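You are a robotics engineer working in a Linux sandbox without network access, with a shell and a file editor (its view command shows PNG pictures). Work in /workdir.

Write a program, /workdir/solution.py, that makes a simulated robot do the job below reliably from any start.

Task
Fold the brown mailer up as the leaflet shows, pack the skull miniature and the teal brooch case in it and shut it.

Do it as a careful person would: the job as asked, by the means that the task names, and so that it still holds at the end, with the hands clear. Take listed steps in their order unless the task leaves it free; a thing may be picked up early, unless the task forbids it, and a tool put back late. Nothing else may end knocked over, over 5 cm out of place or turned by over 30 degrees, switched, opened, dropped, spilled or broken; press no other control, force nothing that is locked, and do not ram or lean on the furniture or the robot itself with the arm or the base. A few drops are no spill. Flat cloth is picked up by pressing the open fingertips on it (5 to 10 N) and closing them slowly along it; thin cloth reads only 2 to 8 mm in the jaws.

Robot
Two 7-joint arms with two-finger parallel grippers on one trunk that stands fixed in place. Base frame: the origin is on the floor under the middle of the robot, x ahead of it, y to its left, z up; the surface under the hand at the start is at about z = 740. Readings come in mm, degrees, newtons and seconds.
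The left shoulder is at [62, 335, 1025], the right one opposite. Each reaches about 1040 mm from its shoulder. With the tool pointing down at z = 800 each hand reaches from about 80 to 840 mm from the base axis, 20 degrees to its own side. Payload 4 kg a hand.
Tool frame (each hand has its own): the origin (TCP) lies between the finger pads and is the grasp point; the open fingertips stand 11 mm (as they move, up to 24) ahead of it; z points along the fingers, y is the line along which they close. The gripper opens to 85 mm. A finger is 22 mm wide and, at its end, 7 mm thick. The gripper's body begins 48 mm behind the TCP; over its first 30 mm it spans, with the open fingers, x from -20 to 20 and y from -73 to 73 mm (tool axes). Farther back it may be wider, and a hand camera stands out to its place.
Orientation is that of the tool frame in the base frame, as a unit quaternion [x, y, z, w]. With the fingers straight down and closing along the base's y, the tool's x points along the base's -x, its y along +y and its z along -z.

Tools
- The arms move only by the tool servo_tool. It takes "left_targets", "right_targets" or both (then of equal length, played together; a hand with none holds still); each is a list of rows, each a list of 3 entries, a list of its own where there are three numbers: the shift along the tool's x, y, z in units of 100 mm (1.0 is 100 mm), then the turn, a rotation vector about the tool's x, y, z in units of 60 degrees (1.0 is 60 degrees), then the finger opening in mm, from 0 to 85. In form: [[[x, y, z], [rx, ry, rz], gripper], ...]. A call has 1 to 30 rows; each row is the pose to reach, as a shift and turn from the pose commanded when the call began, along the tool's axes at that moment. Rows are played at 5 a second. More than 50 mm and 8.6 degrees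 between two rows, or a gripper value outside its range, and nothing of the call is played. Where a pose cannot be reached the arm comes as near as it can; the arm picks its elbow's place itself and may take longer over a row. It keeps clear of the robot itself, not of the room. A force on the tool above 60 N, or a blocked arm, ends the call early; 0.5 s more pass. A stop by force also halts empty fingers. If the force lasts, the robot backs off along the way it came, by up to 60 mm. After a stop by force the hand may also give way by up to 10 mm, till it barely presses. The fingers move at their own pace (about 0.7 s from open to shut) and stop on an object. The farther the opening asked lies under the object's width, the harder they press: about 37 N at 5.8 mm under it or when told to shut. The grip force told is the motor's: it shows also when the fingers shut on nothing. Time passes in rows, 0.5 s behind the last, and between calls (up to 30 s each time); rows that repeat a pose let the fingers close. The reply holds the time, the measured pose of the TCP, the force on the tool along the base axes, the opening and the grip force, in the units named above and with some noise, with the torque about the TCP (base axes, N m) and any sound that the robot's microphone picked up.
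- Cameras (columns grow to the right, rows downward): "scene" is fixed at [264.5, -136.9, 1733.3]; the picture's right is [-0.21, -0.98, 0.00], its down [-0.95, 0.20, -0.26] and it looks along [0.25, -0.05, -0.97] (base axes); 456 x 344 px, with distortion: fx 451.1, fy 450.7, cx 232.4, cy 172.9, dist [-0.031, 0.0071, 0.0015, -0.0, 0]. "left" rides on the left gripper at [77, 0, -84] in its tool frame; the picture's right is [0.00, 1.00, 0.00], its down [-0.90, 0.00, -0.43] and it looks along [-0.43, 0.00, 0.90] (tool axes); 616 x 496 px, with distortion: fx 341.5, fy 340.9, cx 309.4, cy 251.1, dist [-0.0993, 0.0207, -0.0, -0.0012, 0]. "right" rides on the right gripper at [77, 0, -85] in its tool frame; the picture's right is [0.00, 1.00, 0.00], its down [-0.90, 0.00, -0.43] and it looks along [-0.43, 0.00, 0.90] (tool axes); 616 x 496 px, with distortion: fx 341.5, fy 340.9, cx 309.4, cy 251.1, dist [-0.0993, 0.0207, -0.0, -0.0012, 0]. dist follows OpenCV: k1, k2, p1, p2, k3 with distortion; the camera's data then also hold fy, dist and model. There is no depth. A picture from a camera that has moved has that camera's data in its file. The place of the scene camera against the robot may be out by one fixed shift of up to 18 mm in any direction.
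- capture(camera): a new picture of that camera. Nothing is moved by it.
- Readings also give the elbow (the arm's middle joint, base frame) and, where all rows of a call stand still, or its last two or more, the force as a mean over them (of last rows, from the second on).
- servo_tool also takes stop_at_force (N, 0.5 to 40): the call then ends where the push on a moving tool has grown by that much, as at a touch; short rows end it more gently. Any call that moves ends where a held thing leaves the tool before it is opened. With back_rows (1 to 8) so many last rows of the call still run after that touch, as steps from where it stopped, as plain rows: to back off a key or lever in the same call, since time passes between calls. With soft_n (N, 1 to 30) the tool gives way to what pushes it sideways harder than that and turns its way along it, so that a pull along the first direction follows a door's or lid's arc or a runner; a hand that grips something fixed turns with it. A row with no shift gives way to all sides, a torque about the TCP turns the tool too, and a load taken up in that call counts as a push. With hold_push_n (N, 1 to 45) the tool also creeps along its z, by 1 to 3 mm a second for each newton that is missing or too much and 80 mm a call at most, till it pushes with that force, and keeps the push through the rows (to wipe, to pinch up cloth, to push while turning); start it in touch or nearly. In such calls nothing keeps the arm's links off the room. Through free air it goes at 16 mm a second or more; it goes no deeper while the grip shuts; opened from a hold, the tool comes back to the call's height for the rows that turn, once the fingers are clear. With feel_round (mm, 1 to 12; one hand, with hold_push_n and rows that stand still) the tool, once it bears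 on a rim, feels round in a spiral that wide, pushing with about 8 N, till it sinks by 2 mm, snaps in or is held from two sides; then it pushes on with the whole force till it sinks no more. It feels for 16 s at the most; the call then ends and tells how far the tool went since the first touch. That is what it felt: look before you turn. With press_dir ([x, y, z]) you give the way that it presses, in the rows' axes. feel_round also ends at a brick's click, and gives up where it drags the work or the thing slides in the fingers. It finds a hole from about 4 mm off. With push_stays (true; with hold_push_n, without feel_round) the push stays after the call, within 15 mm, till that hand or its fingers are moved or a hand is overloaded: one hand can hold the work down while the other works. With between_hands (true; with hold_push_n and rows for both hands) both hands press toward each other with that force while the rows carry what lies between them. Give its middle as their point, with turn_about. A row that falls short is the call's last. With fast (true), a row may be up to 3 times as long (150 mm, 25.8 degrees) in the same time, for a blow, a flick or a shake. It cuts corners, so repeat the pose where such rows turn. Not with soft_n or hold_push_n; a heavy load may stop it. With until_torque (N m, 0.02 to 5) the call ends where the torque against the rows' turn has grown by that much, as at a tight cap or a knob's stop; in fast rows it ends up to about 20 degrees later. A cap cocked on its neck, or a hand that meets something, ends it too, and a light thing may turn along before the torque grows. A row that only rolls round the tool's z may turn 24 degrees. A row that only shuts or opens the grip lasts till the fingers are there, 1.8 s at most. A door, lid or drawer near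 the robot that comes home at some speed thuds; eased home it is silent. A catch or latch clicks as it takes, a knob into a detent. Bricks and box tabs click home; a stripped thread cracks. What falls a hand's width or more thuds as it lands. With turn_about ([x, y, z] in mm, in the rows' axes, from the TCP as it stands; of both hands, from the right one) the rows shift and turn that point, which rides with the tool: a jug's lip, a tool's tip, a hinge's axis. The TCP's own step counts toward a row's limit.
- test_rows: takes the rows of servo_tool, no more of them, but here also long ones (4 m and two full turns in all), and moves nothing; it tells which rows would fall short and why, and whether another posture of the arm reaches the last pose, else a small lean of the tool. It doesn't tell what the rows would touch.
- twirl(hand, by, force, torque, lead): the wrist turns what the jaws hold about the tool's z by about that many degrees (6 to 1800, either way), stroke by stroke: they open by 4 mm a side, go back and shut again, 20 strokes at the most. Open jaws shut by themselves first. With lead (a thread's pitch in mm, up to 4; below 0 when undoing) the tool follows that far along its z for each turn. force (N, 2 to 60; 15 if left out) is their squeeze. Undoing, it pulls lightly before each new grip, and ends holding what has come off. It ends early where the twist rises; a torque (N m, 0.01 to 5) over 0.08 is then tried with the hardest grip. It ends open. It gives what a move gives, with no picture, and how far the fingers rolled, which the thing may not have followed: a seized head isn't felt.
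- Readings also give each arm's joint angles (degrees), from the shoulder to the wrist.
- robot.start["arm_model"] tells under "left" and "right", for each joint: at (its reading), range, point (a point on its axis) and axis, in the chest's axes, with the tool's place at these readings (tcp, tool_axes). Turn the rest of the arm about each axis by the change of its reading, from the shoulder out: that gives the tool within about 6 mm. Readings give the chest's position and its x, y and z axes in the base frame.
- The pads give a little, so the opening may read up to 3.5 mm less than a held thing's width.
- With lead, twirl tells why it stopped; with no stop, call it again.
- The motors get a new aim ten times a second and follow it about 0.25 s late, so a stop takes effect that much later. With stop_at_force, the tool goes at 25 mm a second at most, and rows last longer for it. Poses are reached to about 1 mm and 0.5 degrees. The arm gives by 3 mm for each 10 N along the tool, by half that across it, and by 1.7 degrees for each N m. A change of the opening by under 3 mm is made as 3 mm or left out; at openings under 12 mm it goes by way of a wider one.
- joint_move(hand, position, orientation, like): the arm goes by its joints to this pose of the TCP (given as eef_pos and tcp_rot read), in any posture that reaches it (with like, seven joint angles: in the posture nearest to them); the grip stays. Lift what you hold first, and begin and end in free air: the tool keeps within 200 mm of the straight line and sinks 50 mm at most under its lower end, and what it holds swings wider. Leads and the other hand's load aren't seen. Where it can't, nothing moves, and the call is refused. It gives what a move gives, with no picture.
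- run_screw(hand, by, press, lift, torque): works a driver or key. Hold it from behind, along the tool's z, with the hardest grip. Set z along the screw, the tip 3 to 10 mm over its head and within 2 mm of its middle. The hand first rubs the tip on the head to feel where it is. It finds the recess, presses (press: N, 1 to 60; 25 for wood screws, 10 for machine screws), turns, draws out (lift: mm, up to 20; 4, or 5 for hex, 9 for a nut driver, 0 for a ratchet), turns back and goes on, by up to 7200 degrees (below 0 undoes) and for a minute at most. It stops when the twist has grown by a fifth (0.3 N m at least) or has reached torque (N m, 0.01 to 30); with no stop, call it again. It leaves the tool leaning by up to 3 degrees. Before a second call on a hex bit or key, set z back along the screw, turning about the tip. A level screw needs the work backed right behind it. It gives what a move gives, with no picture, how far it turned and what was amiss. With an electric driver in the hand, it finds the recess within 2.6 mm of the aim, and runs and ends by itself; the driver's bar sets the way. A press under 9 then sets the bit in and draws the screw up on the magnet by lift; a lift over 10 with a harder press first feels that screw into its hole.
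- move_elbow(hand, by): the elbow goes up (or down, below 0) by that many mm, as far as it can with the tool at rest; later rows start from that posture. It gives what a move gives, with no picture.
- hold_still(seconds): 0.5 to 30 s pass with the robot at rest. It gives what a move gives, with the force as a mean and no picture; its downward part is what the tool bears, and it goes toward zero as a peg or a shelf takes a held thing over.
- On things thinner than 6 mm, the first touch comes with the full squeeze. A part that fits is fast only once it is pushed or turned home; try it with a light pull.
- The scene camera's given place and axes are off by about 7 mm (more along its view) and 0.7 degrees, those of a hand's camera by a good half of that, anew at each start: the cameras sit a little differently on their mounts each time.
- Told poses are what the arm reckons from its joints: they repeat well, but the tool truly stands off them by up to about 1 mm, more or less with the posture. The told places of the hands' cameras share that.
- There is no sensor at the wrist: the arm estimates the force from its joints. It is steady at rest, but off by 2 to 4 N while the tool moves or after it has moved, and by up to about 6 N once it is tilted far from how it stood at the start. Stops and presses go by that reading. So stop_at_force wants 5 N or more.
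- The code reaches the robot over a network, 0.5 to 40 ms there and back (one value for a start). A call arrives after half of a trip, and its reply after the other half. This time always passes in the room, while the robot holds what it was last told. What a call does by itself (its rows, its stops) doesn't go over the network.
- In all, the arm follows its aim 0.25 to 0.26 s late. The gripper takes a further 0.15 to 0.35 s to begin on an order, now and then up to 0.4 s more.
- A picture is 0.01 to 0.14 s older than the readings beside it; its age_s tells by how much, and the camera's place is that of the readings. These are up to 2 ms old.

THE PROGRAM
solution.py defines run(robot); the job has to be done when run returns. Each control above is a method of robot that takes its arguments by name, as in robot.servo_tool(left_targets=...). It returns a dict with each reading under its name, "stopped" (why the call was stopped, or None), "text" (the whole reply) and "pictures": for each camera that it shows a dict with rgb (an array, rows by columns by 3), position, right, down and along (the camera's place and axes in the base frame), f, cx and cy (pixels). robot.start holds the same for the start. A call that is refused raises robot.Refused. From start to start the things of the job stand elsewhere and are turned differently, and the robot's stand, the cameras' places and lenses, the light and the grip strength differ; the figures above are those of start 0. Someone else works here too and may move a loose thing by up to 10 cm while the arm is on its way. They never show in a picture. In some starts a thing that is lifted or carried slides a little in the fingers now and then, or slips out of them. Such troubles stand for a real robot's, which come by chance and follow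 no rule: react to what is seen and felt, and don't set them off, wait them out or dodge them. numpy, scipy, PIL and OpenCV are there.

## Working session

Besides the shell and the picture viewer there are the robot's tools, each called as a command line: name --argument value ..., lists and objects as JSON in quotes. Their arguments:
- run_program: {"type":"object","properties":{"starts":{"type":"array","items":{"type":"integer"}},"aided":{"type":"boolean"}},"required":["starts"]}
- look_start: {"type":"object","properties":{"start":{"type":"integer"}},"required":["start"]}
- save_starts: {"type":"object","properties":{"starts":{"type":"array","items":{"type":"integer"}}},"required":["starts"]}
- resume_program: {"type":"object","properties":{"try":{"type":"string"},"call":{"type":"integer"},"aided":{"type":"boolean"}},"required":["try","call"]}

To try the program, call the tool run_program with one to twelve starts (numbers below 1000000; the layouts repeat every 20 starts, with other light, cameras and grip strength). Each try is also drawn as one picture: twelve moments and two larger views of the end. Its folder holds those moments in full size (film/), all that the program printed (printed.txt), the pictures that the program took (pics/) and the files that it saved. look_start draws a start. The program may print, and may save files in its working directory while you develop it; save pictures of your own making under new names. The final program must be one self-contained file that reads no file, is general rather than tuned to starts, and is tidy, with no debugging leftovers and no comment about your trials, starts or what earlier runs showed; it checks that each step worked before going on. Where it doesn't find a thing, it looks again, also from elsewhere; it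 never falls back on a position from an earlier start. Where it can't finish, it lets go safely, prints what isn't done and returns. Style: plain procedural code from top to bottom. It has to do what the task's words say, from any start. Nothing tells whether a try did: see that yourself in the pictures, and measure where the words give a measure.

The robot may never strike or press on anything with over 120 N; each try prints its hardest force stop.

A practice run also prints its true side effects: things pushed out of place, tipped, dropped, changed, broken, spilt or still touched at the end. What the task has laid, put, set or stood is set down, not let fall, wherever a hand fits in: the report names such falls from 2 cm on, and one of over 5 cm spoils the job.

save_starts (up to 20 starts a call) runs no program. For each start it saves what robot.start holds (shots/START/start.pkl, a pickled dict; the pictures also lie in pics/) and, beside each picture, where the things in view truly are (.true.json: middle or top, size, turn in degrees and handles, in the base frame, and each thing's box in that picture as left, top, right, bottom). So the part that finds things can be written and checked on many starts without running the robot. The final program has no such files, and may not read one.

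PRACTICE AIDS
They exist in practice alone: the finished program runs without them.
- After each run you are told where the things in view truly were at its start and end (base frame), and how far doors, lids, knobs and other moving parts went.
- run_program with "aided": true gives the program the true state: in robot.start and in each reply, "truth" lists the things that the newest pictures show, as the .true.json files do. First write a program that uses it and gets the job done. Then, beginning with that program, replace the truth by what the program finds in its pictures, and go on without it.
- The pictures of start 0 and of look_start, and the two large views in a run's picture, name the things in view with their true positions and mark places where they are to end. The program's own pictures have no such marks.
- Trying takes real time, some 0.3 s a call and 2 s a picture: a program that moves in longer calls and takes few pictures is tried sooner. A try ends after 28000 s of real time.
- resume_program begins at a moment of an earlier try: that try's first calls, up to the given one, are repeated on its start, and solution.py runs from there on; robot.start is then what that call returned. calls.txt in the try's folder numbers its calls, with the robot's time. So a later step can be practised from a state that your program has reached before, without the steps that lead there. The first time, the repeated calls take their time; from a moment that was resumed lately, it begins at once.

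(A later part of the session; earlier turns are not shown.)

```bash
cd /workdir && cat src/1_motion.py; ls runs/080_start54302; ls runs/080_start54302/pics | tail -30; cat dev/mont.py; cat dev/r.sh; cat dev/hook.py
```

```text
"""Fold the brown mailer, pack the skull miniature and the brooch case in it and shut it.

Lengths are in mm and angles in degrees. The mailer's own frame has its origin under the middle of
the floor panel, u to the right, v toward the lid and w up. A pose is (TCP, tool axes, opening) in
the base frame.
"""
import re
from itertools import takewhile
from types import SimpleNamespace

import cv2
import numpy as np
from numpy import interp
from numpy.lib.stride_tricks import sliding_window_view
from scipy.optimize import least_squares
from scipy.spatial.transform import Rotation

U, V, UP = np.eye(3)
SIDE = {'left': -1, 'right': 1}
OTHER = {'left': 'right', 'right': 'left'}
SQUARE = -90.0      # turn of the mailer with its front wall toward the robot
WRIST = 310.0       # from the TCP back to the wrist joint
CARD = 2.8          # thickness of the card
DEPTH = 51.5        # from the middle of the floor to the front and back creases

S = SimpleNamespace()       # what is known of the robot and the work; see begin()


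class Trouble(Exception):
    """A step did not work."""


# ---------------------------------------------------------------- geometry

def unit(vector):
    vector = np.array(vector, float)
    return vector / np.linalg.norm(vector)


def sin(angle):
    return np.sin(np.radians(angle))


def cos(angle):
    return np.cos(np.radians(angle))


def wrap(angle, period=360):
    return (angle + period / 2) % period - period / 2


def span(first, last, step):
    return np.linspace(first, last, int(abs(last - first) / step) + 2)


def turn(axis, angle):
    x, y, z = axis
    cross = np.array([[0, -z, y], [z, 0, -x], [-y, x, 0]])
    return np.eye(3) + sin(angle) * cross + (1 - cos(angle)) * cross @ cross


def set_frame(x, y, yaw):
    """Say where the mailer's frame lies."""
    S.place = np.array([x, y, yaw], float)
    S.origin = np.array([x, y, S.table])
    S.axes = turn(UP, yaw)


def to_base(point):
    return S.origin + S.axes @ np.array(point, float)


def in_plan(place):
    """The u and v of a place in the base frame."""
    return (place[:2] - S.origin[:2]) @ S.axes[:2, :2]


def lean(du, dv):
    """Direction of the fingers when the hand leans toward u and v by these angles."""
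    return unit([-np.tan(np.radians(du)), -np.tan(np.radians(dv)), -1])


def tool_axes(z, camera):
    y = unit(np.cross(z, camera))
    return np.column_stack([np.cross(y, unit(z)), y, unit(z)])


def tip_length(opening):
    """How far the fingertips stand ahead of the TCP."""
    return np.sqrt(57.5 ** 2 - (37 - (85.4 - opening) / 2) ** 2) - 33


def hand(point, z, camera, opening=0, offset=(0, 0, 0)):
    """Pose with the middle of the fingertips (plus an offset in tool axes) at a point."""
    axes = S.axes @ tool_axes(z, camera)
    return to_base(point) - axes @ (np.array(offset) + tip_length(opening) * UP), axes, opening


def leading(point, z, camera, toward):
    """Pose with the edge of the shut fingertips that faces `toward` at a point."""
    way = tool_axes(z, camera).T @ toward
    offset = 11 * np.sign(way[0]) * U if abs(way[0]) > abs(way[1]) else 7 * np.sign(way[1]) * V
    return hand(point, z, camera, 0, offset)


def against(point, normal, z, camera):
    """Pose whose shut fingertips lie against a plane, on the side of its normal."""
    way = np.abs(tool_axes(z, camera).T @ normal)
    return hand(point + normal * (11 * way[0] + 7 * way[1]), z, camera)


def shifted(pose, by, opening=None):
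    return pose[0] + S.axes @ np.array(by, float), pose[1], pose[2] if opening is None else opening


def turned(pose, point, axis, angle):
    rotation, middle = turn(S.axes @ axis, angle), to_base(point)
    return middle + rotation @ (pose[0] - middle), rotation @ pose[1], pose[2]


def step_count(a, b, mm, degrees):
    angle = np.degrees(Rotation.from_matrix(a[1].T @ b[1]).magnitude())
    return max(1, int(np.ceil(max(np.linalg.norm(b[0] - a[0]) / mm, angle / degrees))))


def steps_between(a, b, count):
    twist = Rotation.from_matrix(a[1].T @ b[1]).as_rotvec()
    return [(a[0] + (b[0] - a[0]) * f, a[1] @ Rotation.from_rotvec(twist * f).as_matrix(),
             a[2] + (b[2] - a[2]) * f) for f in np.arange(1, count + 1) / count]


# ---------------------------------------------------------------- moving the arms

def measured(h):
    axes = Rotation.from_quat(S.reply[h + '_tcp_rot']).as_matrix()
    return np.array(S.reply[h + '_eef_pos'], float), axes, S.aim[h][2]


def fingertips(h):
    position, axes, _ = measured(h)
    return position + axes[:, 2] * tip_length(min(85, S.reply[h + '_opening']))


def play(rows, options):
    """One servo call. Keeps track of the commanded poses and of the clicks heard."""
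    targets = {}
    for h, poses in rows.items():
        start, axes, _ = S.aim[h]
        targets[h + '_targets'] = [
            [(axes.T @ (p - start) / 100).tolist(),
             (Rotation.from_matrix(axes.T @ r).as_rotvec(degrees=True) / 60).tolist(),
             float(np.clip(g, 0, 85))] for p, r, g in poses]
    S.reply = S.robot.servo_tool(**targets, **options)
    S.clicks += bool(re.search(r'heard:.*click', S.reply['text']))
    for h, poses in rows.items():
        # A held push shifts the commanded pose, which is known again only when the hand is off the work.
        pushed = S.pushing[h] or 'hold_push_n' in options
        S.pushing[h] = pushed and np.linalg.norm(poses[-1][0] - S.aim[h][0]) < 30
        S.aim[h] = poses[-1]
        if pushed or 'out of reach' in S.reply['text']:
            S.aim[h] = measured(h)
    if S.reply['stopped']:
        S.aim = {h: measured(h) for h in SIDE}


def move(ways, mm=40, degrees=8, loosely=False, **options):
    """Lead one or both hands through their waypoints. True if a touch that was asked for ended it."""
    last, rows = dict(S.aim), {h: [] for h in ways}
    for i in range(max(map(len, ways.values()))):
        goal = {h: way[min(i, len(way) - 1)] for h, way in ways.items()}
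        count = max(step_count(last[h], goal[h], mm, degrees) for h in ways)
        for h in ways:
            rows[h] += steps_between(last[h], goal[h], count)
        last = goal
    total, done = len(rows[next(iter(ways))]), 0
    while done < total:
        end = done + 1
        while end < min(total, done + 30) and all(
                Rotation.from_matrix(S.aim[h][1].T @ rows[h][end][1]).magnitude() < 2.8 for h in ways):
            end += 1
        play({h: rows[h][done:end] for h in ways}, options)
        stopped = str(S.reply['stopped'] or '')
        if 'held thing' in stopped:
            row = re.search(r'row (\d+)', S.reply['text'])
            done += max(0, int(row.group(1)) - 2) if row else 0
            return move({h: rows[h][done:] for h in ways}, mm, degrees, loosely, **options)
        if 'out of reach' in S.reply['text']:
            if loosely:
                return False
            raise Trouble('a pose is out of reach')
        if stopped and 'stop_at_force' in options:
            return True
        if stopped:
            raise Trouble('the arm was stopped: ' + stopped)
        done = end
    return False


def jaws(h, opening):
    move({h: [(*S.aim[h][:2], opening)] * 2})


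def pressing_down(h, force):
    return dict(hold_push_n=force, press_dir=(S.aim[h][1].T @ -UP).tolist())


def hold_down(h, pose, force):
    """Feel down to what lies at the height of this pose, and keep pressing on it."""
    move({h: [shifted(pose, 7 * UP)]}, mm=25)
    if not move({h: [shifted(pose, -8 * UP)]}, mm=2, stop_at_force=6):
        raise Trouble('the fingers found nothing to press on')
    move({h: [S.aim[h]] * 5}, push_stays=True, **pressing_down(h, force))
    if measured(h)[0][2] > pose[0][2] + 8:
        raise Trouble('the card does not lie flat under the fingers')


# ---------------------------------------------------------------- choosing the arm's posture

def forward(arm, joints):
    """Tool place, tool axes, and each joint's axis and point."""
    rotation, shift = np.eye(3), S.chest
    axes, points = np.empty((7, 3)), np.empty((7, 3))
    for i in range(7):
        axes[i], points[i] = rotation @ arm['axis'][i], rotation @ arm['point'][i] + shift
        rotation = rotation @ turn(unit(arm['axis'][i]), joints[i] - arm['at'][i])
        shift = points[i] - rotation @ arm['point'][i]
    return rotation @ arm['tcp'] + shift, rotation @ arm['tool_axes'].T, axes, points


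def inverse(arm, pose, joints, swivel=None):
    """Joint angles near the given ones that reach a pose, and the elbow's place; else None."""
    for _ in range(25 if swivel is None else 60):
        position, rotation, axes, points = forward(arm, joints)
        error = np.r_[(pose[0] - position) / 300, Rotation.from_matrix(pose[1] @ rotation.T).as_rotvec()]
        jacobian = np.vstack([np.cross(axes, position - points).T / 300, axes.T])
        if swivel is not None:
            jacobian = np.vstack([jacobian, np.eye(7)[2]])
            error = np.r_[error, np.radians(swivel - joints[2])]
        if error @ error < 1e-4:
            return joints, points[3]
        damped = jacobian @ jacobian.T + 1e-3 * np.eye(len(error))
        change = np.degrees(jacobian.T @ np.linalg.solve(damped, error))
        joints = joints + change * min(1, 25 / np.abs(change).max())
    return None


def merit(h, joints, path):
    """How well the arm follows a path from these joint angles: 20 is best, under 0 it fails."""
    arm, last = S.arms[h], path[0]
    limit = min(-400, S.lane - 470) if h == 'right' else -np.inf
    worst = 20
    for a, b in zip(path, path[1:]):
        for pose in steps_between(a, b, step_count(a, b, 25, 7)):
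            if step_count(last, pose, 20, 6) == 1:
                continue
            last, found = pose, inverse(arm, pose, joints)
            if found is None:
                return -np.inf
            joints, elbow = found
            room = np.minimum(joints - arm['range'][:, 0], arm['range'][:, 1] - joints).min()
            worst = min(worst, room, 12 + (elbow[1] - limit) / 3, 12 + (560 - elbow[1]) / 5,
                        12 + (elbow[2] - 1130) / 5, 12 + (np.hypot(*elbow[:2]) - 130) / 6)
    return worst


def postures(h, pose):
    """The different sets of joint angles, elbow up, that reach a pose."""
    found = []
    for swivel in (-45, -30, -15, 0, 15, 30, 45):
        for wrist in ((0, 60), (90, 60), (-90, 60), (0, -60)):
            result = inverse(S.arms[h], pose, np.array([20., 45, swivel, 85, *wrist, 0]), swivel)
            if result is not None:
                joints = wrap(result[0])
                if joints[1] > 0 and all(np.abs(joints - other).max() > 3 for other in found):
                    found.append(joints)
    return found


def raised(pose):
    """The pose, lifted over everything that stands at the work."""
    return np.r_[pose[0][:2], max(pose[0][2], S.table + S.headroom)], pose[1], pose[2]


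def waiting_pose(h, axes, opening):
    """The hand, so turned, high up on its own side of the work."""
    wrist = np.array([450, S.lane - SIDE[h] * 290, S.table + 560])
    return wrist + WRIST * axes[:, 2], axes, opening


def withdraw(h):
    """Take a free hand up and out to its own side, as far as the arm goes with ease."""
    here, (place, axes, opening) = raised(S.aim[h]), waiting_pose(h, *S.aim[h][1:])
    if np.linalg.norm(place - S.aim[h][0]) > 5:
        joints = np.array(S.reply[h + '_joint angles'])
        goals = [(place + f * (here[0] - place) * (1, 1, 0), axes, opening) for f in (0, 0.25, 0.5, 0.75)]
        goal = max(goals, key=lambda g: min(3, merit(h, joints, [S.aim[h], here, g])))
        move({h: [here, goal]}, mm=48, loosely=True)


def easiest(h, poses):
    """The first of these poses that the arm reaches with ease as it stands, else the least hard."""
    joints = np.array(S.reply[h + '_joint angles'])
    return max(poses, key=lambda pose: min(13, merit(h, joints, [S.aim[h], raised(S.aim[h]), raised(pose), pose])))


def approach(h, path):
    """Bring a free hand to a path's start, from above, in a posture that can follow all of it."""
    now, above = np.array(S.reply[h + '_joint angles']), raised(path[0])
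    here = raised(S.aim[h])
    routes = [[here, above]]
    if step_count(here, above, np.inf, 100) > 1:
        routes += [[here, (here[0], turn(UP, roll) @ here[1], here[2]), above] for roll in (110, -110)]
    direct, route = max(((merit(h, now, [S.aim[h]] + r + path), r) for r in routes), key=lambda m: m[0])
    if direct < 12:
        waiting = waiting_pose(h, above[1], S.aim[h][2])
        choices = [(min(15, merit(h, q, [waiting, above] + path)) - 0.012 * np.abs(q - now).max(), q)
                   for q in postures(h, waiting)]
        best, posture = max(choices, key=lambda m: m[0], default=(-np.inf, None))
        if max(best, direct) < -10:
            raise Trouble('the arm has no posture for the next step')
        if best > direct + 2:
            withdraw(h)
            change_posture(h, waiting, posture)
            route = [above]
    move({h: route + path[:1]}, mm=48)


def change_posture(h, pose, joints):
    """Go to other joint angles in stages so short that the elbow has no reason to swing out."""
    now = np.array(S.reply[h + '_joint angles'])
    stages = np.linspace(now, joints, int(np.abs(joints - now)[:6].max() / 65) + 2)[1:-1]
    stages[:, 5] = np.copysign(np.maximum(np.abs(stages[:, 5]), 15), stages[:, 5])
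    for goal, like in [(forward(S.arms[h], q), q) for q in stages] + [(pose, joints)]:
        for _ in range(3):
            try:
                S.reply = S.robot.joint_move(hand=h, position=goal[0].tolist(), like=like.tolist(),
                                             orientation=Rotation.from_matrix(goal[1]).as_quat().tolist())
            except S.robot.Refused:
                continue
            S.aim[h] = measured(h)
            if 'held thing' not in str(S.reply['stopped']):
                break
        if S.reply['stopped']:
            break
    if step_count(S.aim[h], pose, 5, 3) > 1:
        raise Trouble('the arm did not reach its posture')
    S.aim[h] = pose
calls.txt
film
film.png
pics
printed.txt
solution.py
344_right.json
344_right.png
346_right.json
346_right.png
348_right.json
348_right.png
349_left.json
349_left.png
352_right.json
352_right.png
354_right.json
354_right.png
367_right.json
367_right.png
368_left.json
368_left.png
370_right.json
370_right.png
378_right.json
378_right.png
379_left.json
379_left.png
381_right.json
381_right.png
412_left.json
412_left.png
426_left.json
426_left.png
437_left.json
437_left.png
import sys,glob,cv2,numpy as np,os
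# mont.py run first last [cols] [scale]
run=f'/workdir/runs/{sys.argv[1]}'; a,b=int(sys.argv[2]),int(sys.argv[3])
cols=int((sys.argv[4:]or[4])[0]); sc=float((sys.argv[5:]or[.55])[0]); ims=[]
for f in sorted(glob.glob(run+'/pics/*.png')):
    n=os.path.basename(f)[:-4]
    if a<=int(n[:3])<=b and 'scene' not in n:
        im=cv2.resize(cv2.imread(f),None,fx=sc,fy=sc,interpolation=cv2.INTER_AREA); cv2.putText(im,n,(3,14),0,.5,(0,255,255),1); ims.append(im)
while len(ims)%cols: ims.append(ims[0]*0)
cv2.imwrite('/workdir/view/s.png',np.vstack([np.hstack(ims[i:i+cols]) for i in range(0,len(ims),cols)]))
#!/bin/sh
# r.sh run call step stop [expfile] [python line]
cd /workdir
dev/build.sh dev "RESUME=('/workdir/runs/$1/state_$2.pkl','$3'); STOP='$4'"
[ -n "$5" ] && cat dev/$5 >> solution.py
printf '%s\n' "$6" >> solution.py
python -m py_compile solution.py

# ======== development hook
import pickle, os, sys, time, traceback
np.set_printoptions(precision=1, suppress=True, linewidth=200)
class Proxy:
    def __init__(s, robot): s.robot=robot; s.start=robot.start; s.Refused=robot.Refused; s.n=0; s.truth={}
    def __getattr__(s, name):
        f=getattr(s.robot,name)
        def call(**kw):
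            try: r=f(**kw)
            except s.Refused as e: log('  REFUSED',name,e); raise
            s.n+=1
            if 'truth' in r:
                t=r['truth']; t=t['things'] if isinstance(t,dict) else t
                if name=='capture': s.truth={x['name'].replace('brown mailer ',''):x for x in t}; TRUE.update(s.truth)
            ex=[l for l in r['text'].split('\n') if not l.startswith(('t:','left_','right_','chest','head pan','stops so far','left joints allow','right joints allow')) and 'changed by as much' not in l and ('held thing' not in l or 'pack' in TAG[0] or 'room' in TAG[0]) and l.strip()]
            if 'stop_at_force' in kw: ex=[l for l in ex if not l.startswith('stopped')]
            if ex and name!='capture': log('  !',s.n,[l[:150] for l in ex])
            if name!='capture': CALLS.append((s.n,TAG[0],name,kw,{k:v for k,v in r.items() if k not in('pictures','truth')}))
            if name=='capture':
                h=kw['camera']
                DATA.append(dict(n=s.n,tag=TAG[0],h=h,pic=r['pictures'][h],truth=s.truth,place=S.place.copy(),angles=dict(S.angles),mount=dict(S.mount),tints=[*S.tints[h]],
                    tcp={k:(S.reply[k+'_eef_pos'],S.reply[k+'_tcp_rot'],S.reply[k+'_opening']) for k in SIDE}))
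            return r
        return call
CALLS=[]; DATA=[]; TAG=['']; TRUE={}
def log(*a):
    with open('log.txt','a') as f: print(*a,file=f)
SH=lambda n:''.join(w[0] for w in n.split()).upper()
def dump():
    for d in DATA:
        if 'rgb' in d['pic']:
            d['pic']=dict(d['pic']); d['pic']['png']=cv2.imencode('.png',d['pic'].pop('rgb'))[1]
    pickle.dump(CALLS,open('calls.pkl','wb')); pickle.dump(DATA,open('data.pkl','wb'))
T0=time.time()
_attempt,_inspect,_find_item,_run,_fit,_measure,_pick=attempt,inspect,find_item,run,fit_outline,measure_table,pick_up
class Done(BaseException): pass
def attempt(what,step,arguments,tries):
    TAG[0]=name=[w for w,s,a,_ in STEPS if s is step and a==arguments][0]
    if name==STOP: raise Done()
    pickle.dump({k:v for k,v in vars(S).items() if k not in('robot','reply')},open(f'state_{S.robot.n}.pkl','wb'))
    log('==',name,'call',S.robot.n,'t',S.reply['t'],'clock',round(time.time()-T0))
    def logged(*a):
        try: ok=step(*a)
        except Trouble as e: log('  TROUBLE',S.robot.n,e); raise
        if not ok: log('  FAILED',S.robot.n); print('check failed:',name)
        return ok
    return _attempt(what,logged,arguments,tries)
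AG=[]
def fit_outline(*a,**k):
    r=_fit(*a,**k); AG.append(int(r[1])); return r
def terr():
    m=TRUE.get('brown mailer'); return '' if m is None else wrap(S.place-(*m['centre'][:2],m['yaw']))
def inspect(hands,*creases):
    TRUE.clear(); AG.clear(); r=_inspect(hands,*creases); A={k.replace('lid wing','wing'):v['now'] for k,v in TRUE.items() if 'now' in v}
    log('   ',S.robot.n,S.place,terr(),AG,' '.join(f"{SH(k)}={S.angles[k]:.0f}/{A.get(k,np.nan):.0f}" for k in creases)); return r
def measure_table(views):
    _measure(views); log('   ',S.place,terr(),AG,'edge',S.edge,'lane',S.lane)
_match=match_item; SC=[]
def match_item(view,name,middle,yaw,reach,step,*a):
    r=_match(view,name,middle,yaw,reach,step,*a)
    if step<1: SC.append(r[0])
    return r
def find_item(views,name,middle,reach,*a,**k):
    SC.clear(); p=_find_item(views,name,middle,reach,*a,**k); t=S.robot.truth.get(name)
    e='' if t is None else (t['centre'],t['yaw']) if p is None else np.r_[p[:2]-t['centre'][:2],wrap(p[2]-t['yaw'],90)]
    log('     ',S.robot.n,name[:5],reach,np.reshape(SC,(len(views),-1)).max(1).round(2).tolist().__repr__() if 0 else ' '.join(f'{x:.2f}' for x in np.reshape(SC,(len(views),-1)).max(1)),p,e); return p
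def pick_up(*a):
    r=_pick(*a); log('      picked',S.robot.n,r,S.reply['right_opening']); return r
_settle=settle
def settle(name,place,height):
    t,m=S.robot.truth.get(name),S.robot.truth.get('brown mailer')
    if t and m: log('      lies',S.robot.n,(np.array(t['centre'])-m['centre'])@turn(UP,m['yaw']),'seen',(place[:2]-S.place[:2])@S.axes[:2,:2],'yaw',wrap(t['yaw']-m['yaw'],90))
    return _settle(name,place,height)
_set=set_down
def set_down(name,pose,gap):
    S.robot.capture(camera='right'); t=S.robot.truth.get(name); p,R,_=measured('right')
    if t: log('      in hand',S.robot.n,R.T@(np.array(t['centre'])-p),'tilt',t.get('tilt'),'yaw',t['yaw'])
    _set(name,pose,gap)
STOP=None; RESUME=None; AFTER=''
def run(robot):
    global begin,STEPS
    robot=Proxy(robot)
    if RESUME:
        def begin(robot):
            S.clicked=set(); S.lost_at=np.zeros(2); S.pushing=dict.fromkeys(SIDE,False); vars(S).update(pickle.load(open(RESUME[0],'rb'))); S.robot=robot; S.reply=robot.start
            for h in SIDE:
                if step_count(S.aim[h],measured(h),8,5)>1: S.aim[h]=(*measured(h)[:2],min(85,S.reply[h+'_opening']))
            exec(AFTER)
        STEPS=STEPS[[w for w,*_ in STEPS].index(RESUME[1]):]
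    try: _run(robot)
    except Done: pass
    except Exception: print(TAG[0],traceback.format_exc()[-900:])
    log('end t',S.reply['t'],'clock',round(time.time()-T0)); dump()
```

View /workdir/runs/080_start54302/film.png

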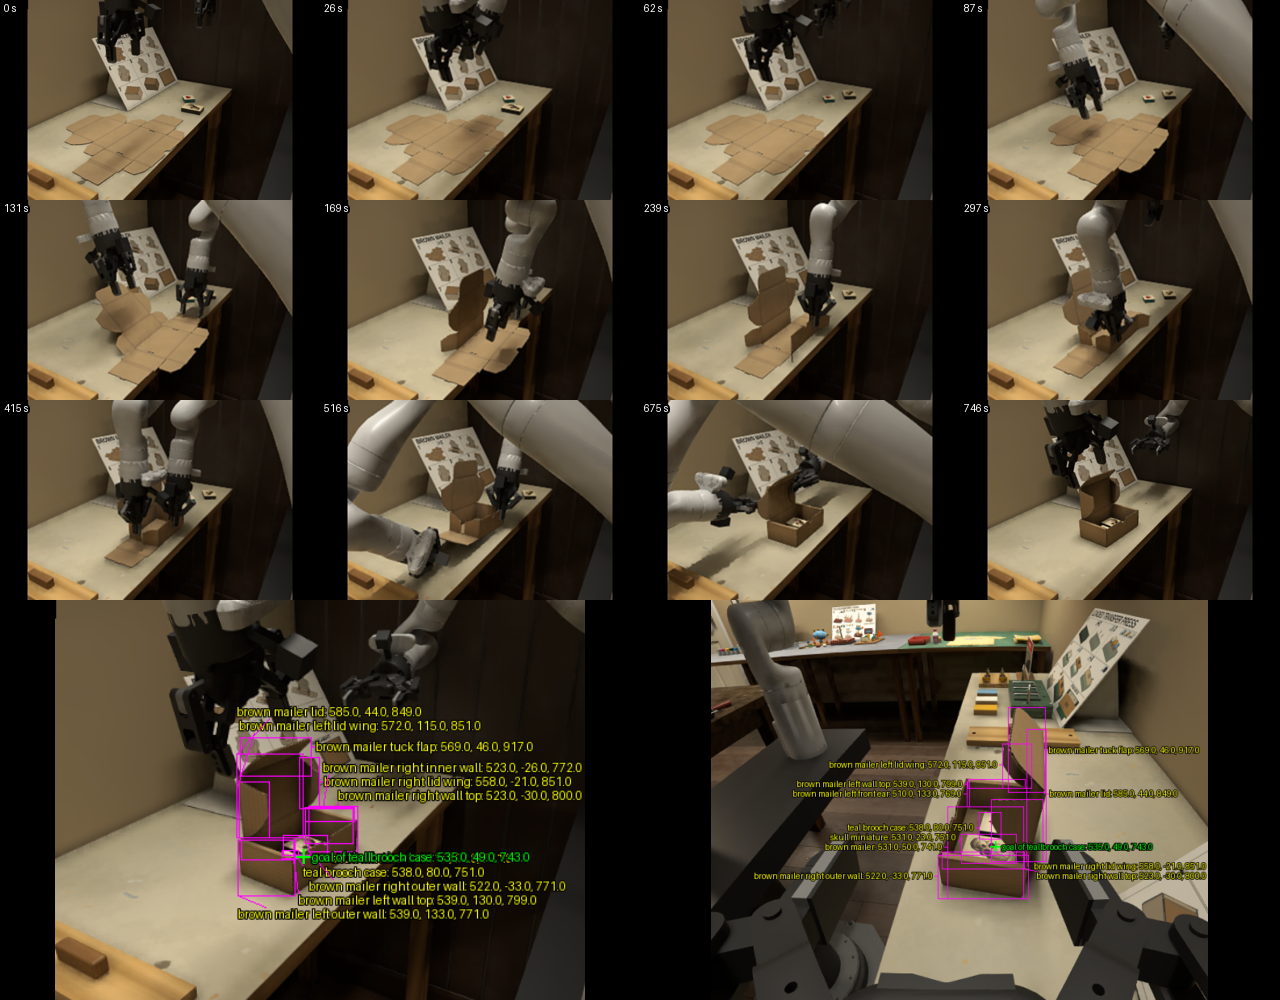

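```bash
cd /workdir && ls runs/080_start54302/film runs/080_start54302/pics | grep -v json | tr '\n' ' '; tail -60 runs/080_start54302/calls.txt | tr '\n' ';'; wc -l runs/080_start54302/calls.txt
```

```text
runs/080_start54302/film: 00_0s.png 01_26s.png 02_62s.png 03_87s.png 04_131s.png 05_169s.png 06_239s.png 07_297s.png 08_415s.png 09_516s.png 10_675s.png 11_746s.png  runs/080_start54302/pics: 000_left.png 000_right.png 000_scene.png 005_left.png 007_left.png 010_left.png 012_left.png 014_left.png 020_right.png 022_right.png 025_right.png 027_right.png 029_right.png 032_right.png 034_right.png 038_right.png 040_right.png 052_right.png 055_right.png 070_left.png 100_left.png 111_left.png 137_right.png 139_left.png 148_left.png 162_left.png 167_right.png 169_right.png 170_left.png 172_right.png 190_right.png 196_right.png 213_right.png 244_left.png 246_right.png 254_left.png 283_left.png 285_right.png 293_left.png 315_left.png 317_right.png 319_right.png 321_right.png 322_left.png 325_right.png 327_right.png 340_right.png 342_left.png 344_right.png 346_right.png 348_right.png 349_left.png 352_right.png 354_right.png 367_right.png 368_left.png 370_right.png 378_right.png 379_left.png 381_right.png 412_left.png 426_left.png 437_left.png 333 626.5 s servo_tool;334 626.5 s capture;335 630.6 s servo_tool;336 631.9 s servo_tool;337 633.2 s servo_tool;338 635.5 s servo_tool;339 640.0 s joint_move;340 642.8 s servo_tool;341 644.3 s servo_tool;342 649.5 s servo_tool;343 650.8 s servo_tool;344 652.6 s servo_tool;345 656.2 s servo_tool;346 657.7 s servo_tool;347 661.0 s servo_tool;348 662.3 s servo_tool;349 664.3 s servo_tool;350 667.5 s joint_move;351 670.7 s joint_move;352 673.3 s servo_tool;353 674.8 s servo_tool;354 679.9 s servo_tool;355 681.6 s servo_tool;356 683.2 s servo_tool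;357 684.7 s servo_tool;358 685.8 s servo_tool;359 688.9 s servo_tool;360 690.2 s servo_tool;361 691.2 s servo_tool;362 695.0 s servo_tool;363 695.0 s capture;364 696.6 s servo_tool;365 702.2 s joint_move;366 705.2 s servo_tool;367 706.4 s servo_tool;368 707.7 s servo_tool;369 708.6 s servo_tool;370 709.9 s servo_tool;371 711.0 s servo_tool;372 713.3 s servo_tool;373 714.9 s servo_tool;374 715.9 s servo_tool;375 719.2 s servo_tool;376 719.2 s capture;377 723.3 s servo_tool;378 724.4 s servo_tool;379 725.7 s servo_tool;380 726.5 s servo_tool;381 727.9 s servo_tool;382 729.2 s servo_tool;383 732.0 s servo_tool;384 733.6 s servo_tool;385 734.6 s servo_tool;386 738.7 s servo_tool;387 738.7 s capture;388 739.7 s servo_tool;389 741.0 s servo_tool;390 743.1 s servo_tool;391 744.6 s servo_tool;392 745.6 s servo_tool;392 runs/080_start54302/calls.txt
```

```bash
cd /workdir && cat > solution.py <<'EOF'
import numpy as np
def run(robot):
    s = robot.start
    print(s['text'])
EOF
cat dev/rebuild.py | head -60; grep -n "lane" src/2_vision.py src/2b_items.py
```

```text
# rebuild.py run out pic pic ... : the program's beliefs after the survey and the given flat looks
import sys,json,pickle,cv2,numpy as np,glob,os
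np.set_printoptions(precision=1,suppress=True,linewidth=200)
G={}; exec(open('/tmp/final_c.py').read(),G); globals().update(G)
run='/workdir/runs/'+sys.argv[1]
def pic(n):
    d={k:(np.array(v) if isinstance(v,list) else v) for k,v in json.load(open(f'{run}/pics/{n}.json')).items()}
    d['rgb']=cv2.imread(f'{run}/pics/{n}.png')[...,::-1].copy(); return analyse(n.split('_')[1],d)
st=pickle.load(open(glob.glob('/workdir/shots/*/start.pkl')[0],'rb'))
begin(SimpleNamespace(start=st))
names=[os.path.basename(f)[:-4] for f in sorted(glob.glob(run+'/pics/*.png'))][3:]
views=[pic(n) for n in names[:10]]
guess=search(views[::3],np.arange(-180,180,5),500); place,ag=fit_outline(views,guess,PANELS,calibrate=True)
set_frame(*place[:2],wrap(place[2])); measure_table(views); print(S.place,ag,S.edge,S.lane,S.mount)
for n in sys.argv[3:]:
    print(n,locate([pic(n)],()),S.place)
pickle.dump({k:v for k,v in vars(S).items() if k not in('robot','reply')},open(sys.argv[2],'wb'))
src/2_vision.py:240:    """Find the table's front edge, and a lane for the work that is clear of what stands to the left."""
src/2_vision.py:250:    S.lane = min(80, y[np.argmax((taken > 0.4) & (y > S.place[1]) | (y > 400))] - 250)
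```

resume_program --try "080_start54302" --call 356

```text
start 54302: the program ran to its end; ended at 683 s after 0 calls; force stops 0; side effects: art mailer lid is still touched; art mailer left dust is still touched; picture: runs/081_start54302/film.png
truly, at the start (base frame, mm): brown mailer middle [530.0, 126.0, 741.0], turned -93.0 degrees; skull miniature middle [478.0, -167.0, 748.0], turned -86.0 degrees; brown mailer inside top [534.0, 125.0, 743.0], turned -93.0 degrees; teal brooch case middle [535.0, -253.0, 748.0], turned -50.0 degrees; brown mailer left outer wall middle [537.0, 238.0, 741.0], turned to -0.0 degrees (shut 90.0, open 0.0); brown mailer left front ear middle [457.0, 233.0, 741.0], turned to -0.0 degrees (shut 90.0, open 0.0); brown mailer front wall middle [450.0, 130.0, 741.0], turned to 0.0 degrees (shut 90.0, open 0.0); brown mailer left wall top middle [539.0, 270.0, 741.0], turned to -0.0 degrees (shut 90.0, open 0.0); brown mailer left back ear middle [615.0, 223.0, 741.0], turned to 0.0 degrees (shut 90.0, open 0.0); brown mailer left inner wall middle [541.0, 302.0, 741.0], turned to -0.0 degrees (shut 90.0, open 0.0); brown mailer back wall middle [611.0, 121.0, 741.0], turned to -0.0 degrees (shut 90.0, open 0.0); brown mailer right front ear middle [445.0, 28.0, 741.0], turned to -0.0 degrees (shut 90.0, open 0.0); brown mailer right outer wall middle [524.0, 13.0, 741.0], turned to -0.0 degrees (shut 90.0, open 0.0); brown mailer left lid wing middle [695.0, 209.0, 741.0], turned to 0.0 degrees (shut 90.0, open 0.0); brown mailer right back ear middle [603.0, 19.0, 741.0], turned to 0.0 degrees (shut 90.0, open 0.0); brown mailer lid middle [689.0, 116.0, 741.0], turned to -0.0 degrees (shut 90.0, open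 0.0)
truly, at the end (base frame, mm): brown mailer middle [512.0, 38.0, 742.0], turned -90.0 degrees; skull miniature middle [520.0, 14.0, 751.0], turned -90.0 degrees; brown mailer inside top [516.0, 38.0, 743.0], turned -90.0 degrees; teal brooch case middle [518.0, 70.0, 752.0], turned -92.0 degrees; brown mailer left lid wing middle [562.0, 89.0, 850.0], turned to 172.0 degrees (shut 90.0, open 0.0); brown mailer lid middle [564.0, 38.0, 849.0], turned to -1.0 degrees (shut 90.0, open 0.0); brown mailer tuck flap middle [546.0, 38.0, 916.0], turned to 49.2 degrees (shut 90.0, open 0.0); brown mailer left wall top middle [512.0, 118.0, 799.0], turned to 92.5 degrees (shut 90.0, open 0.0); brown mailer left back ear middle [541.0, 118.0, 769.0], turned to 89.4 degrees (shut 90.0, open 0.0); brown mailer left inner wall middle [512.0, 115.0, 771.0], turned to 86.8 degrees (shut 90.0, open 0.0); brown mailer left outer wall middle [512.0, 122.0, 771.0], turned to 89.5 degrees (shut 90.0, open 0.0); brown mailer back wall middle [564.0, 38.0, 771.0], turned to 90.1 degrees (shut 90.0, open 0.0); brown mailer left front ear middle [483.0, 118.0, 769.0], turned to 89.4 degrees (shut 90.0, open 0.0); brown mailer right lid wing middle [544.0, -29.0, 850.0], turned to 103.5 degrees (shut 90.0, open 0.0); brown mailer front wall middle [461.0, 38.0, 770.0], turned to 89.9 degrees (shut 90.0, open 0.0); brown mailer right wall top middle [512.0, -42.0, 800.0], turned to 88.3 degrees (shut 90.0, open 0.0)
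truly, parts that move: brown mailer left outer wall turns from 90 (shut) to 0 (open) degrees: -0 at the start, -0 to 90.4 on the way, 89.5 at the end; brown mailer left front ear turns from 90 (shut) to 0 (open) degrees: -0 at the start, -67 to 171 on the way, 89.4 at the end; brown mailer front wall turns from 90 (shut) to 0 (open) degrees: 0 at the start, 0 to 157.6 on the way, 89.9 at the end; brown mailer left wall top turns from 90 (shut) to 0 (open) degrees: -0 at the start, -0 to 98.2 on the way, 92.5 at the end; brown mailer left back ear turns from 90 (shut) to 0 (open) degrees: 0 at the start, -78.5 to 162.8 on the way, 89.4 at the end; brown mailer left inner wall turns from 90 (shut) to 0 (open) degrees: -0 at the start, -1 to 109.8 on the way, 86.8 at the end; brown mailer back wall turns from 90 (shut) to 0 (open) degrees: -0 at the start, -0 to 163.6 on the way, 90.1 at the end; brown mailer right front ear turns from 90 (shut) to 0 (open) degrees: -0 at the start, -55.7 to 172 on the way, 89.4 at the end
t: 683.2
left_eef_pos: [562.4, 96.6, 866.5]
left_tcp_rot: [-0.57, 0.576, -0.413, -0.416]
left_contact_force: [0.0, 0.6, 4.0]
left_ft_torque: [0.47, 0.0, 0.4]
left_opening: 8.2
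left_finger_force: 42.9
left_joint angles: [-7.2, 59.1, -0.5, 92.9, 105.4, -77.1, -28.5]
left_elbow: [417.9, 380.9, 1241.1]
right_eef_pos: [548.2, -177.8, 905.8]
right_tcp_rot: [0.574, 0.572, 0.417, -0.412]
right_contact_force: [-1.4, -1.3, -1.9]
right_ft_torque: [0.36, 0.05, -0.02]
right_opening: 47.9
right_finger_force: 0.1
right_joint angles: [-4.5, 55.4, 19.3, 94.5, 104.0, -95.1, -26.3]
right_elbow: [406.0, -363.0, 1261.9]
right joints allow a turn about the tool's z of: [150.0, -210.0]
the right wrist leant on something, up to 37 N
chest position: [0.0, 0.0, 1024.8]
chest axes: [[1.0, 0.0, 0.0], [0.0, 1.0, -0.0001], [0.0, 0.0001, 1.0]]
stops so far: 1
stopped in row 4 (right hand): the arm was blocked; the commanded pose is now the measured one
```

```bash
cd /workdir && dev/build.sh dev "STOP='pack the skull miniature'" && python dev/mont.py 080_start54302 213 317 4 0.55 && sed -n 1,80p src/2_vision.py
```

```text
# ---------------------------------------------------------------- pictures

MAP_FROM, MAP_TO = np.array([300, -640]), np.array([900, 560])     # part of the table that is mapped


def project(view, points, mount=None):
    """Pixels of points in the base frame; `mount` is how far the camera sits off its given place."""
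    mount = S.mount[view.h] if mount is None else mount
    local = (points - view.position) @ view.axes - mount[:3]
    local = local @ Rotation.from_rotvec(mount[3:], degrees=True).as_matrix()
    x, y = np.moveaxis(np.clip(local[..., :2] / np.maximum(local[..., 2:], 1), -1.5, 1.5), -1, 0)
    k1, k2, p1, p2, k3 = view.dist
    r2 = x * x + y * y
    radial = 1 + k1 * r2 + k2 * r2 ** 2 + k3 * r2 ** 3
    return np.stack([view.f * (x * radial + 2 * p1 * x * y + p2 * (r2 + 2 * x * x)) + view.cx,
                     view.fy * (y * radial + 2 * p2 * x * y + p1 * (r2 + 2 * y * y)) + view.cy], -1)


def sample(layer, pixels, outside=0.0):
    pixels = pixels.astype(np.float32)
    return cv2.remap(layer, pixels[..., 0], pixels[..., 1], cv2.INTER_LINEAR, borderValue=(outside,) * 3)


def map_points(step):
    x, y = np.meshgrid(*(np.arange(a, b, step) for a, b in zip(MAP_FROM, MAP_TO)), indexing='ij')
    return np.dstack([x, y, np.full(x.shape, S.table)])


def ramp(value, zero, one):
    return np.clip((value - zero) / (one - zero), 0, 1).astype(np.float32)


def analyse(h, picture):
    """A picture as layers that tell its colours against the table's own: brown card is warmer."""
    view = SimpleNamespace(h=h, **picture)
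    view.axes = np.column_stack([view.right, view.down, view.along])
    logs = np.log(cv2.GaussianBlur(view.rgb.astype(np.float32), (0, 0), 0.9) + 4)
    red, green, blue = np.moveaxis(logs, 2, 0)
    layers = np.dstack([green, (red - blue) / 0.24, red - 1.9 * green + 0.9 * blue])
    points = map_points(6)
    seen = sample(layers, project(view, points))[np.abs(points[..., 0] - 530) < 100]
    seen = seen[seen[:, 0] > max(3.5, seen[:, 0].max() - 0.9)]
    if len(seen) < 30:
        raise Trouble('the camera does not see the table')
    levels = np.arange(-1, 4, 0.05)
    counts = (np.abs(seen[:, 1] - levels[:, None]) < 0.15).sum(1)
    S.tints[h].append(levels[np.argmax(counts > 0.3 * counts.max())])
    level = np.median(S.tints[h])
    for _ in range(4):
        apart = np.abs(seen[:, 1] - level)
        plain = np.median(seen[apart < apart.min() + 0.35], axis=0)
        level = plain[1]
    view.light, view.warm, view.red = (layer.copy() for layer in np.moveaxis(layers - plain, 2, 0))
    view.table = ramp(np.abs(view.warm), 0.6, 0.4) * ramp(np.abs(view.red), 0.09, 0.05) * ramp(view.light, -1.2, -0.9)
    view.card = ramp(view.warm, 0.5, 0.7) * ramp(np.abs(view.red), 0.14, 0.08) * ramp(view.light, -2, -1.6)
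    return view


# ---------------------------------------------------------------- seeing the mailer

def build_panels():
    """For each panel its parent, a point and the direction of its crease, and its flat outline."""
    def both(half):
        return half + [(-u, v) for u, v in half[::-1]]

    ear = [(80, 54), (123, 54), (125.5, 57), (125.5, 90), (102, 106), (80, 106)]
    wing = [(71.5, 111), (80, 112.5), (90, 117.5), (100, 125.5), (110, 138), (120, 154), (120, 185), (71.5, 201.5)]
    panels = {'floor': (None, 0 * U, U, both([(83.2, -DEPTH), (83.2, DEPTH)])),
              'front wall': ('floor', -DEPTH * V, -U, both([(80, -108.7), (80, -DEPTH)])),
              'back wall': ('floor', DEPTH * V, U, both([(80, DEPTH), (80, 109.5)])),
              'lid': ('back wall', 109.5 * V, U, both([(71.5, 109.5), (71.5, 208.9)])),
              'tuck flap': ('lid', 208.9 * V, U, both([(67, 208.9), (67, 240), (61, 254), (47, 260)]))}
    for h, s in SIDE.items():
        for name, parent, outline in (
                ('front ear', 'front wall', [(u, -v) for u, v in ear]), ('back ear', 'back wall', ear),
                ('wing', 'lid', wing),
                ('outer wall', 'floor', [(83.2, -52.5), (141.3, -52.5), (141.3, 52.5), (83.2, 52.5)]),
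                ('wall top', h + ' outer wall', [(141.3, -48.5), (148.2, -48.5), (148.2, 48.5), (141.3, 48.5)]),
```

View /workdir/view/s.png

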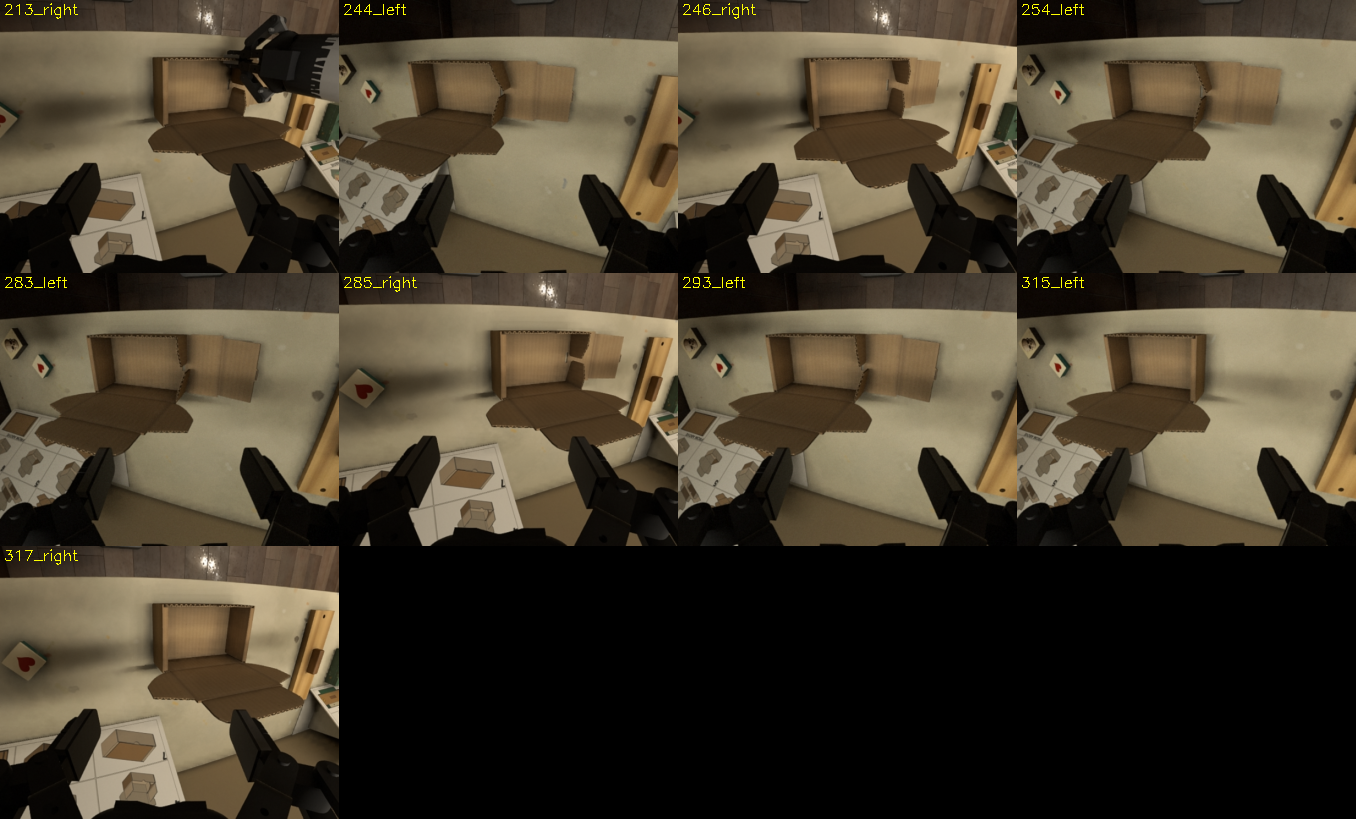

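run_program --starts '[54302]' --aided true

```text
start 54302: the program ran to its end; ended at 448 s after 228 calls; force stops 0; side effects: none; picture: runs/082_start54302/film.png
truly, at the start (base frame, mm): brown mailer middle [530.0, 126.0, 741.0], turned -93.0 degrees; skull miniature middle [478.0, -167.0, 748.0], turned -86.0 degrees; brown mailer inside top [534.0, 125.0, 743.0], turned -93.0 degrees; teal brooch case middle [535.0, -253.0, 748.0], turned -50.0 degrees; brown mailer left outer wall middle [537.0, 238.0, 741.0], turned to -0.0 degrees (shut 90.0, open 0.0); brown mailer left front ear middle [457.0, 233.0, 741.0], turned to -0.0 degrees (shut 90.0, open 0.0); brown mailer front wall middle [450.0, 130.0, 741.0], turned to 0.0 degrees (shut 90.0, open 0.0); brown mailer left wall top middle [539.0, 270.0, 741.0], turned to -0.0 degrees (shut 90.0, open 0.0); brown mailer left back ear middle [615.0, 223.0, 741.0], turned to 0.0 degrees (shut 90.0, open 0.0); brown mailer left inner wall middle [541.0, 302.0, 741.0], turned to -0.0 degrees (shut 90.0, open 0.0); brown mailer back wall middle [611.0, 121.0, 741.0], turned to -0.0 degrees (shut 90.0, open 0.0); brown mailer right front ear middle [445.0, 28.0, 741.0], turned to -0.0 degrees (shut 90.0, open 0.0); brown mailer right outer wall middle [524.0, 13.0, 741.0], turned to -0.0 degrees (shut 90.0, open 0.0); brown mailer left lid wing middle [695.0, 209.0, 741.0], turned to 0.0 degrees (shut 90.0, open 0.0); brown mailer right back ear middle [603.0, 19.0, 741.0], turned to 0.0 degrees (shut 90.0, open 0.0); brown mailer lid middle [689.0, 116.0, 741.0], turned to -0.0 degrees (shut 90.0, open 0.0)
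truly, at the end (base frame, mm): brown mailer middle [510.0, 80.0, 741.0], turned -90.0 degrees; skull miniature middle [481.0, -345.0, 748.0], turned -149.0 degrees; brown mailer inside top [514.0, 80.0, 743.0], turned -90.0 degrees; teal brooch case middle [516.0, 107.0, 751.0], turned -91.0 degrees; brown mailer tuck flap middle [562.0, 80.0, 925.0], turned to -0.0 degrees (shut 90.0, open 0.0); brown mailer lid middle [562.0, 80.0, 849.0], turned to 0.8 degrees (shut 90.0, open 0.0); brown mailer right lid wing middle [562.0, -13.0, 850.0], turned to 1.3 degrees (shut 90.0, open 0.0); brown mailer right wall top middle [510.0, 0.0, 800.0], turned to 89.5 degrees (shut 90.0, open 0.0); brown mailer left lid wing middle [562.0, 173.0, 850.0], turned to 1.2 degrees (shut 90.0, open 0.0); brown mailer front wall middle [459.0, 80.0, 770.0], turned to 90.0 degrees (shut 90.0, open 0.0); brown mailer right inner wall middle [510.0, 3.0, 771.0], turned to 89.8 degrees (shut 90.0, open 0.0); brown mailer left wall top middle [510.0, 160.0, 799.0], turned to 93.1 degrees (shut 90.0, open 0.0); brown mailer right outer wall middle [510.0, -4.0, 771.0], turned to 89.5 degrees (shut 90.0, open 0.0); brown mailer back wall middle [562.0, 80.0, 771.0], turned to 89.3 degrees (shut 90.0, open 0.0); brown mailer right front ear middle [481.0, 0.0, 769.0], turned to 89.4 degrees (shut 90.0, open 0.0); brown mailer right back ear middle [539.0, 0.0, 769.0], turned to 89.4 degrees (shut 90.0, open 0.0)
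truly, parts that move: brown mailer left outer wall turns from 90 (shut) to 0 (open) degrees: -0 at the start, -0 to 90.2 on the way, 89.5 at the end; brown mailer left front ear turns from 90 (shut) to 0 (open) degrees: -0 at the start, -66.8 to 171.1 on the way, 89.4 at the end; brown mailer front wall turns from 90 (shut) to 0 (open) degrees: 0 at the start, 0 to 157.6 on the way, 90 at the end; brown mailer left wall top turns from 90 (shut) to 0 (open) degrees: -0 at the start, -0 to 98.9 on the way, 93.1 at the end; brown mailer left back ear turns from 90 (shut) to 0 (open) degrees: 0 at the start, -78.4 to 163.7 on the way, 89.4 at the end; brown mailer left inner wall turns from 90 (shut) to 0 (open) degrees: -0 at the start, -0 to 109.6 on the way, 86.2 at the end; brown mailer back wall turns from 90 (shut) to 0 (open) degrees: -0 at the start, -0 to 163.6 on the way, 89.3 at the end; brown mailer right front ear turns from 90 (shut) to 0 (open) degrees: -0 at the start, -55.4 to 172 on the way, 89.4 at the end
```

```bash
cd /workdir; sed -n 183,232p runs/080_start54302/calls.txt | tr '\n' ';'; echo; cat runs/082_start54302/log.txt | tail -32; cat dev/calls.py
```

```text
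183 377.1 s servo_tool;184 378.2 s servo_tool;185 379.1 s servo_tool;186 384.0 s servo_tool;187 389.4 s servo_tool;188 392.6 s servo_tool;189 394.7 s servo_tool;190 395.8 s servo_tool;191 398.9 s servo_tool;192 401.2 s servo_tool;193 402.8 s servo_tool;194 405.9 s servo_tool;195 407.9 s servo_tool;196 409.0 s servo_tool;197 411.0 s servo_tool;198 411.9 s servo_tool;199 414.6 s servo_tool;200 416.0 s servo_tool;201 417.5 s servo_tool;202 419.4 s servo_tool;203 421.3 s servo_tool;204 421.4 s capture;205 424.9 s servo_tool;206 424.9 s capture;207 426.4 s servo_tool;208 427.7 s servo_tool;209 428.9 s servo_tool;210 429.9 s servo_tool;211 431.4 s servo_tool;212 433.2 s servo_tool;213 434.9 s servo_tool;214 434.9 s capture;215 439.8 s servo_tool;216 441.6 s servo_tool;217 442.9 s servo_tool;218 446.0 s servo_tool;219 448.1 s servo_tool;220 449.2 s servo_tool;221 450.1 s servo_tool;222 455.0 s servo_tool;223 461.1 s servo_tool;224 464.2 s servo_tool;225 466.3 s servo_tool;226 467.4 s servo_tool;227 470.5 s servo_tool;228 472.9 s servo_tool;229 474.0 s servo_tool;230 477.1 s servo_tool;231 479.0 s servo_tool;232 480.1 s servo_tool;
    89 [457.4  79.5 -86.7] [1.4 0.5 0.3] [43, 43] BW=102/92
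== fold the front wall call 89 t 164.8 clock 274
    112 [458.7  77.9 -86.7] [ 0.7 -0.1  0.3] [138, 136] FW=86/89 BW=90/90
== draw the mailer from the edge call 112 t 218.1 clock 409
    120 [510.   80.5 -90. ] [0.  0.5 0. ] [88, 88] 
== fold the left ears call 120 t 233.8 clock 432
    132 [510.   79.8 -90. ] [ 0.  -0.2  0. ] [97, 97] BW=80/80 LFE=88/87 LBE=84/82
== fold the right ears call 132 t 268.2 clock 529
      138 skull 260 1.51 1.49 [ 480.7 -343.5   31. ] [-0.3  1.5  0. ]
      138 teal  260 1.41 1.44 [ 534.4 -253.3   40. ] [-0.6 -0.3  0. ]
    141 [510.4  79.1 -90.2] [ 0.4 -0.9 -0.2] [279, 279] 
    156 [510.4  79.3 -90.2] [-0.6 -0.7 -0.2] [108, 108] BW=80/79 RFE=88/88 RBE=82/82
== stand the back wall upright call 156 t 323.0 clock 654
    162 [510.4  78.7 -90.2] [-0.6 -1.3 -0.2] [93, 92] BW=92/90
== lock the right side call 162 t 335.0 clock 684
  ! 170 ['heard: click']
    177 [510.4  80.1 -90.2] [-0.6  0.1 -0.2] [71, 71] ROW=90/nan
== lock the left side call 177 t 365.8 clock 760
  ! 190 ['heard: click']
    201 [511.1  79.7 -90.3] [ 1.1 -0.3 -0.3] [238, 243] LOW=92/90
== pack the teal brooch case call 201 t 416.6 clock 856
      205 skull 260 1.49 1.49 [ 480.7 -343.5   30. ] [-0.3  1.5 -1. ]
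      205 teal  260 1.56 1.44 [ 534.4 -251.9   40. ] [-0.6  1.1  0. ]
    207 [511.7  79.3 -90.2] [ 1.7 -0.7 -0.2] [120, 119] 
      210 teal  30 1.53 [ 534. -253.   40.] [-1.  0.  0.]
      212 teal  30 1.30 [ 533.1 -253.5   41. ] [-1.9 -0.5  1. ]
      picked 216 True 44.9
      in hand 219 [-1.3 -0.1 20.9] tilt 12 yaw -90.0
    226 [511.4  79.6 -90.2] [ 1.4 -0.4 -0.2] [247, 247] 
      228 teal  55 1.69 [514.9 106.2  -1. ] [-1.1 -0.8  0. ]
      lies 228 [-27.   6.  10.] seen [-26.5   3.4] yaw -1.0
end t 448.3 clock 896
import pickle,glob,numpy as np,sys
np.set_printoptions(precision=1,suppress=True,linewidth=200)
run=f'/workdir/runs/{sys.argv[1]}'
C=pickle.load(open(run+'/calls.pkl','rb')); a,b=int(sys.argv[2]),int(sys.argv[3])
for n,tag,name,kw,r in C:
    if a<=n<=b:
        hs=[h for h in('left','right') if h+'_targets' in kw or kw.get('hand')==h]
        o=' '.join(f"{h[0]}[{len(kw.get(h+'_targets',[]))}] {np.array(r[h+'_eef_pos'])} F{np.array(r[h+'_contact_force']).round()} g{r[h+'_opening']}" for h in hs)
        print(n,tag,name[:5],r['t'],o,{k:v for k,v in kw.items() if k in('stop_at_force','hold_push_n')} or '', 'STOP' if r['stopped'] else '')
```

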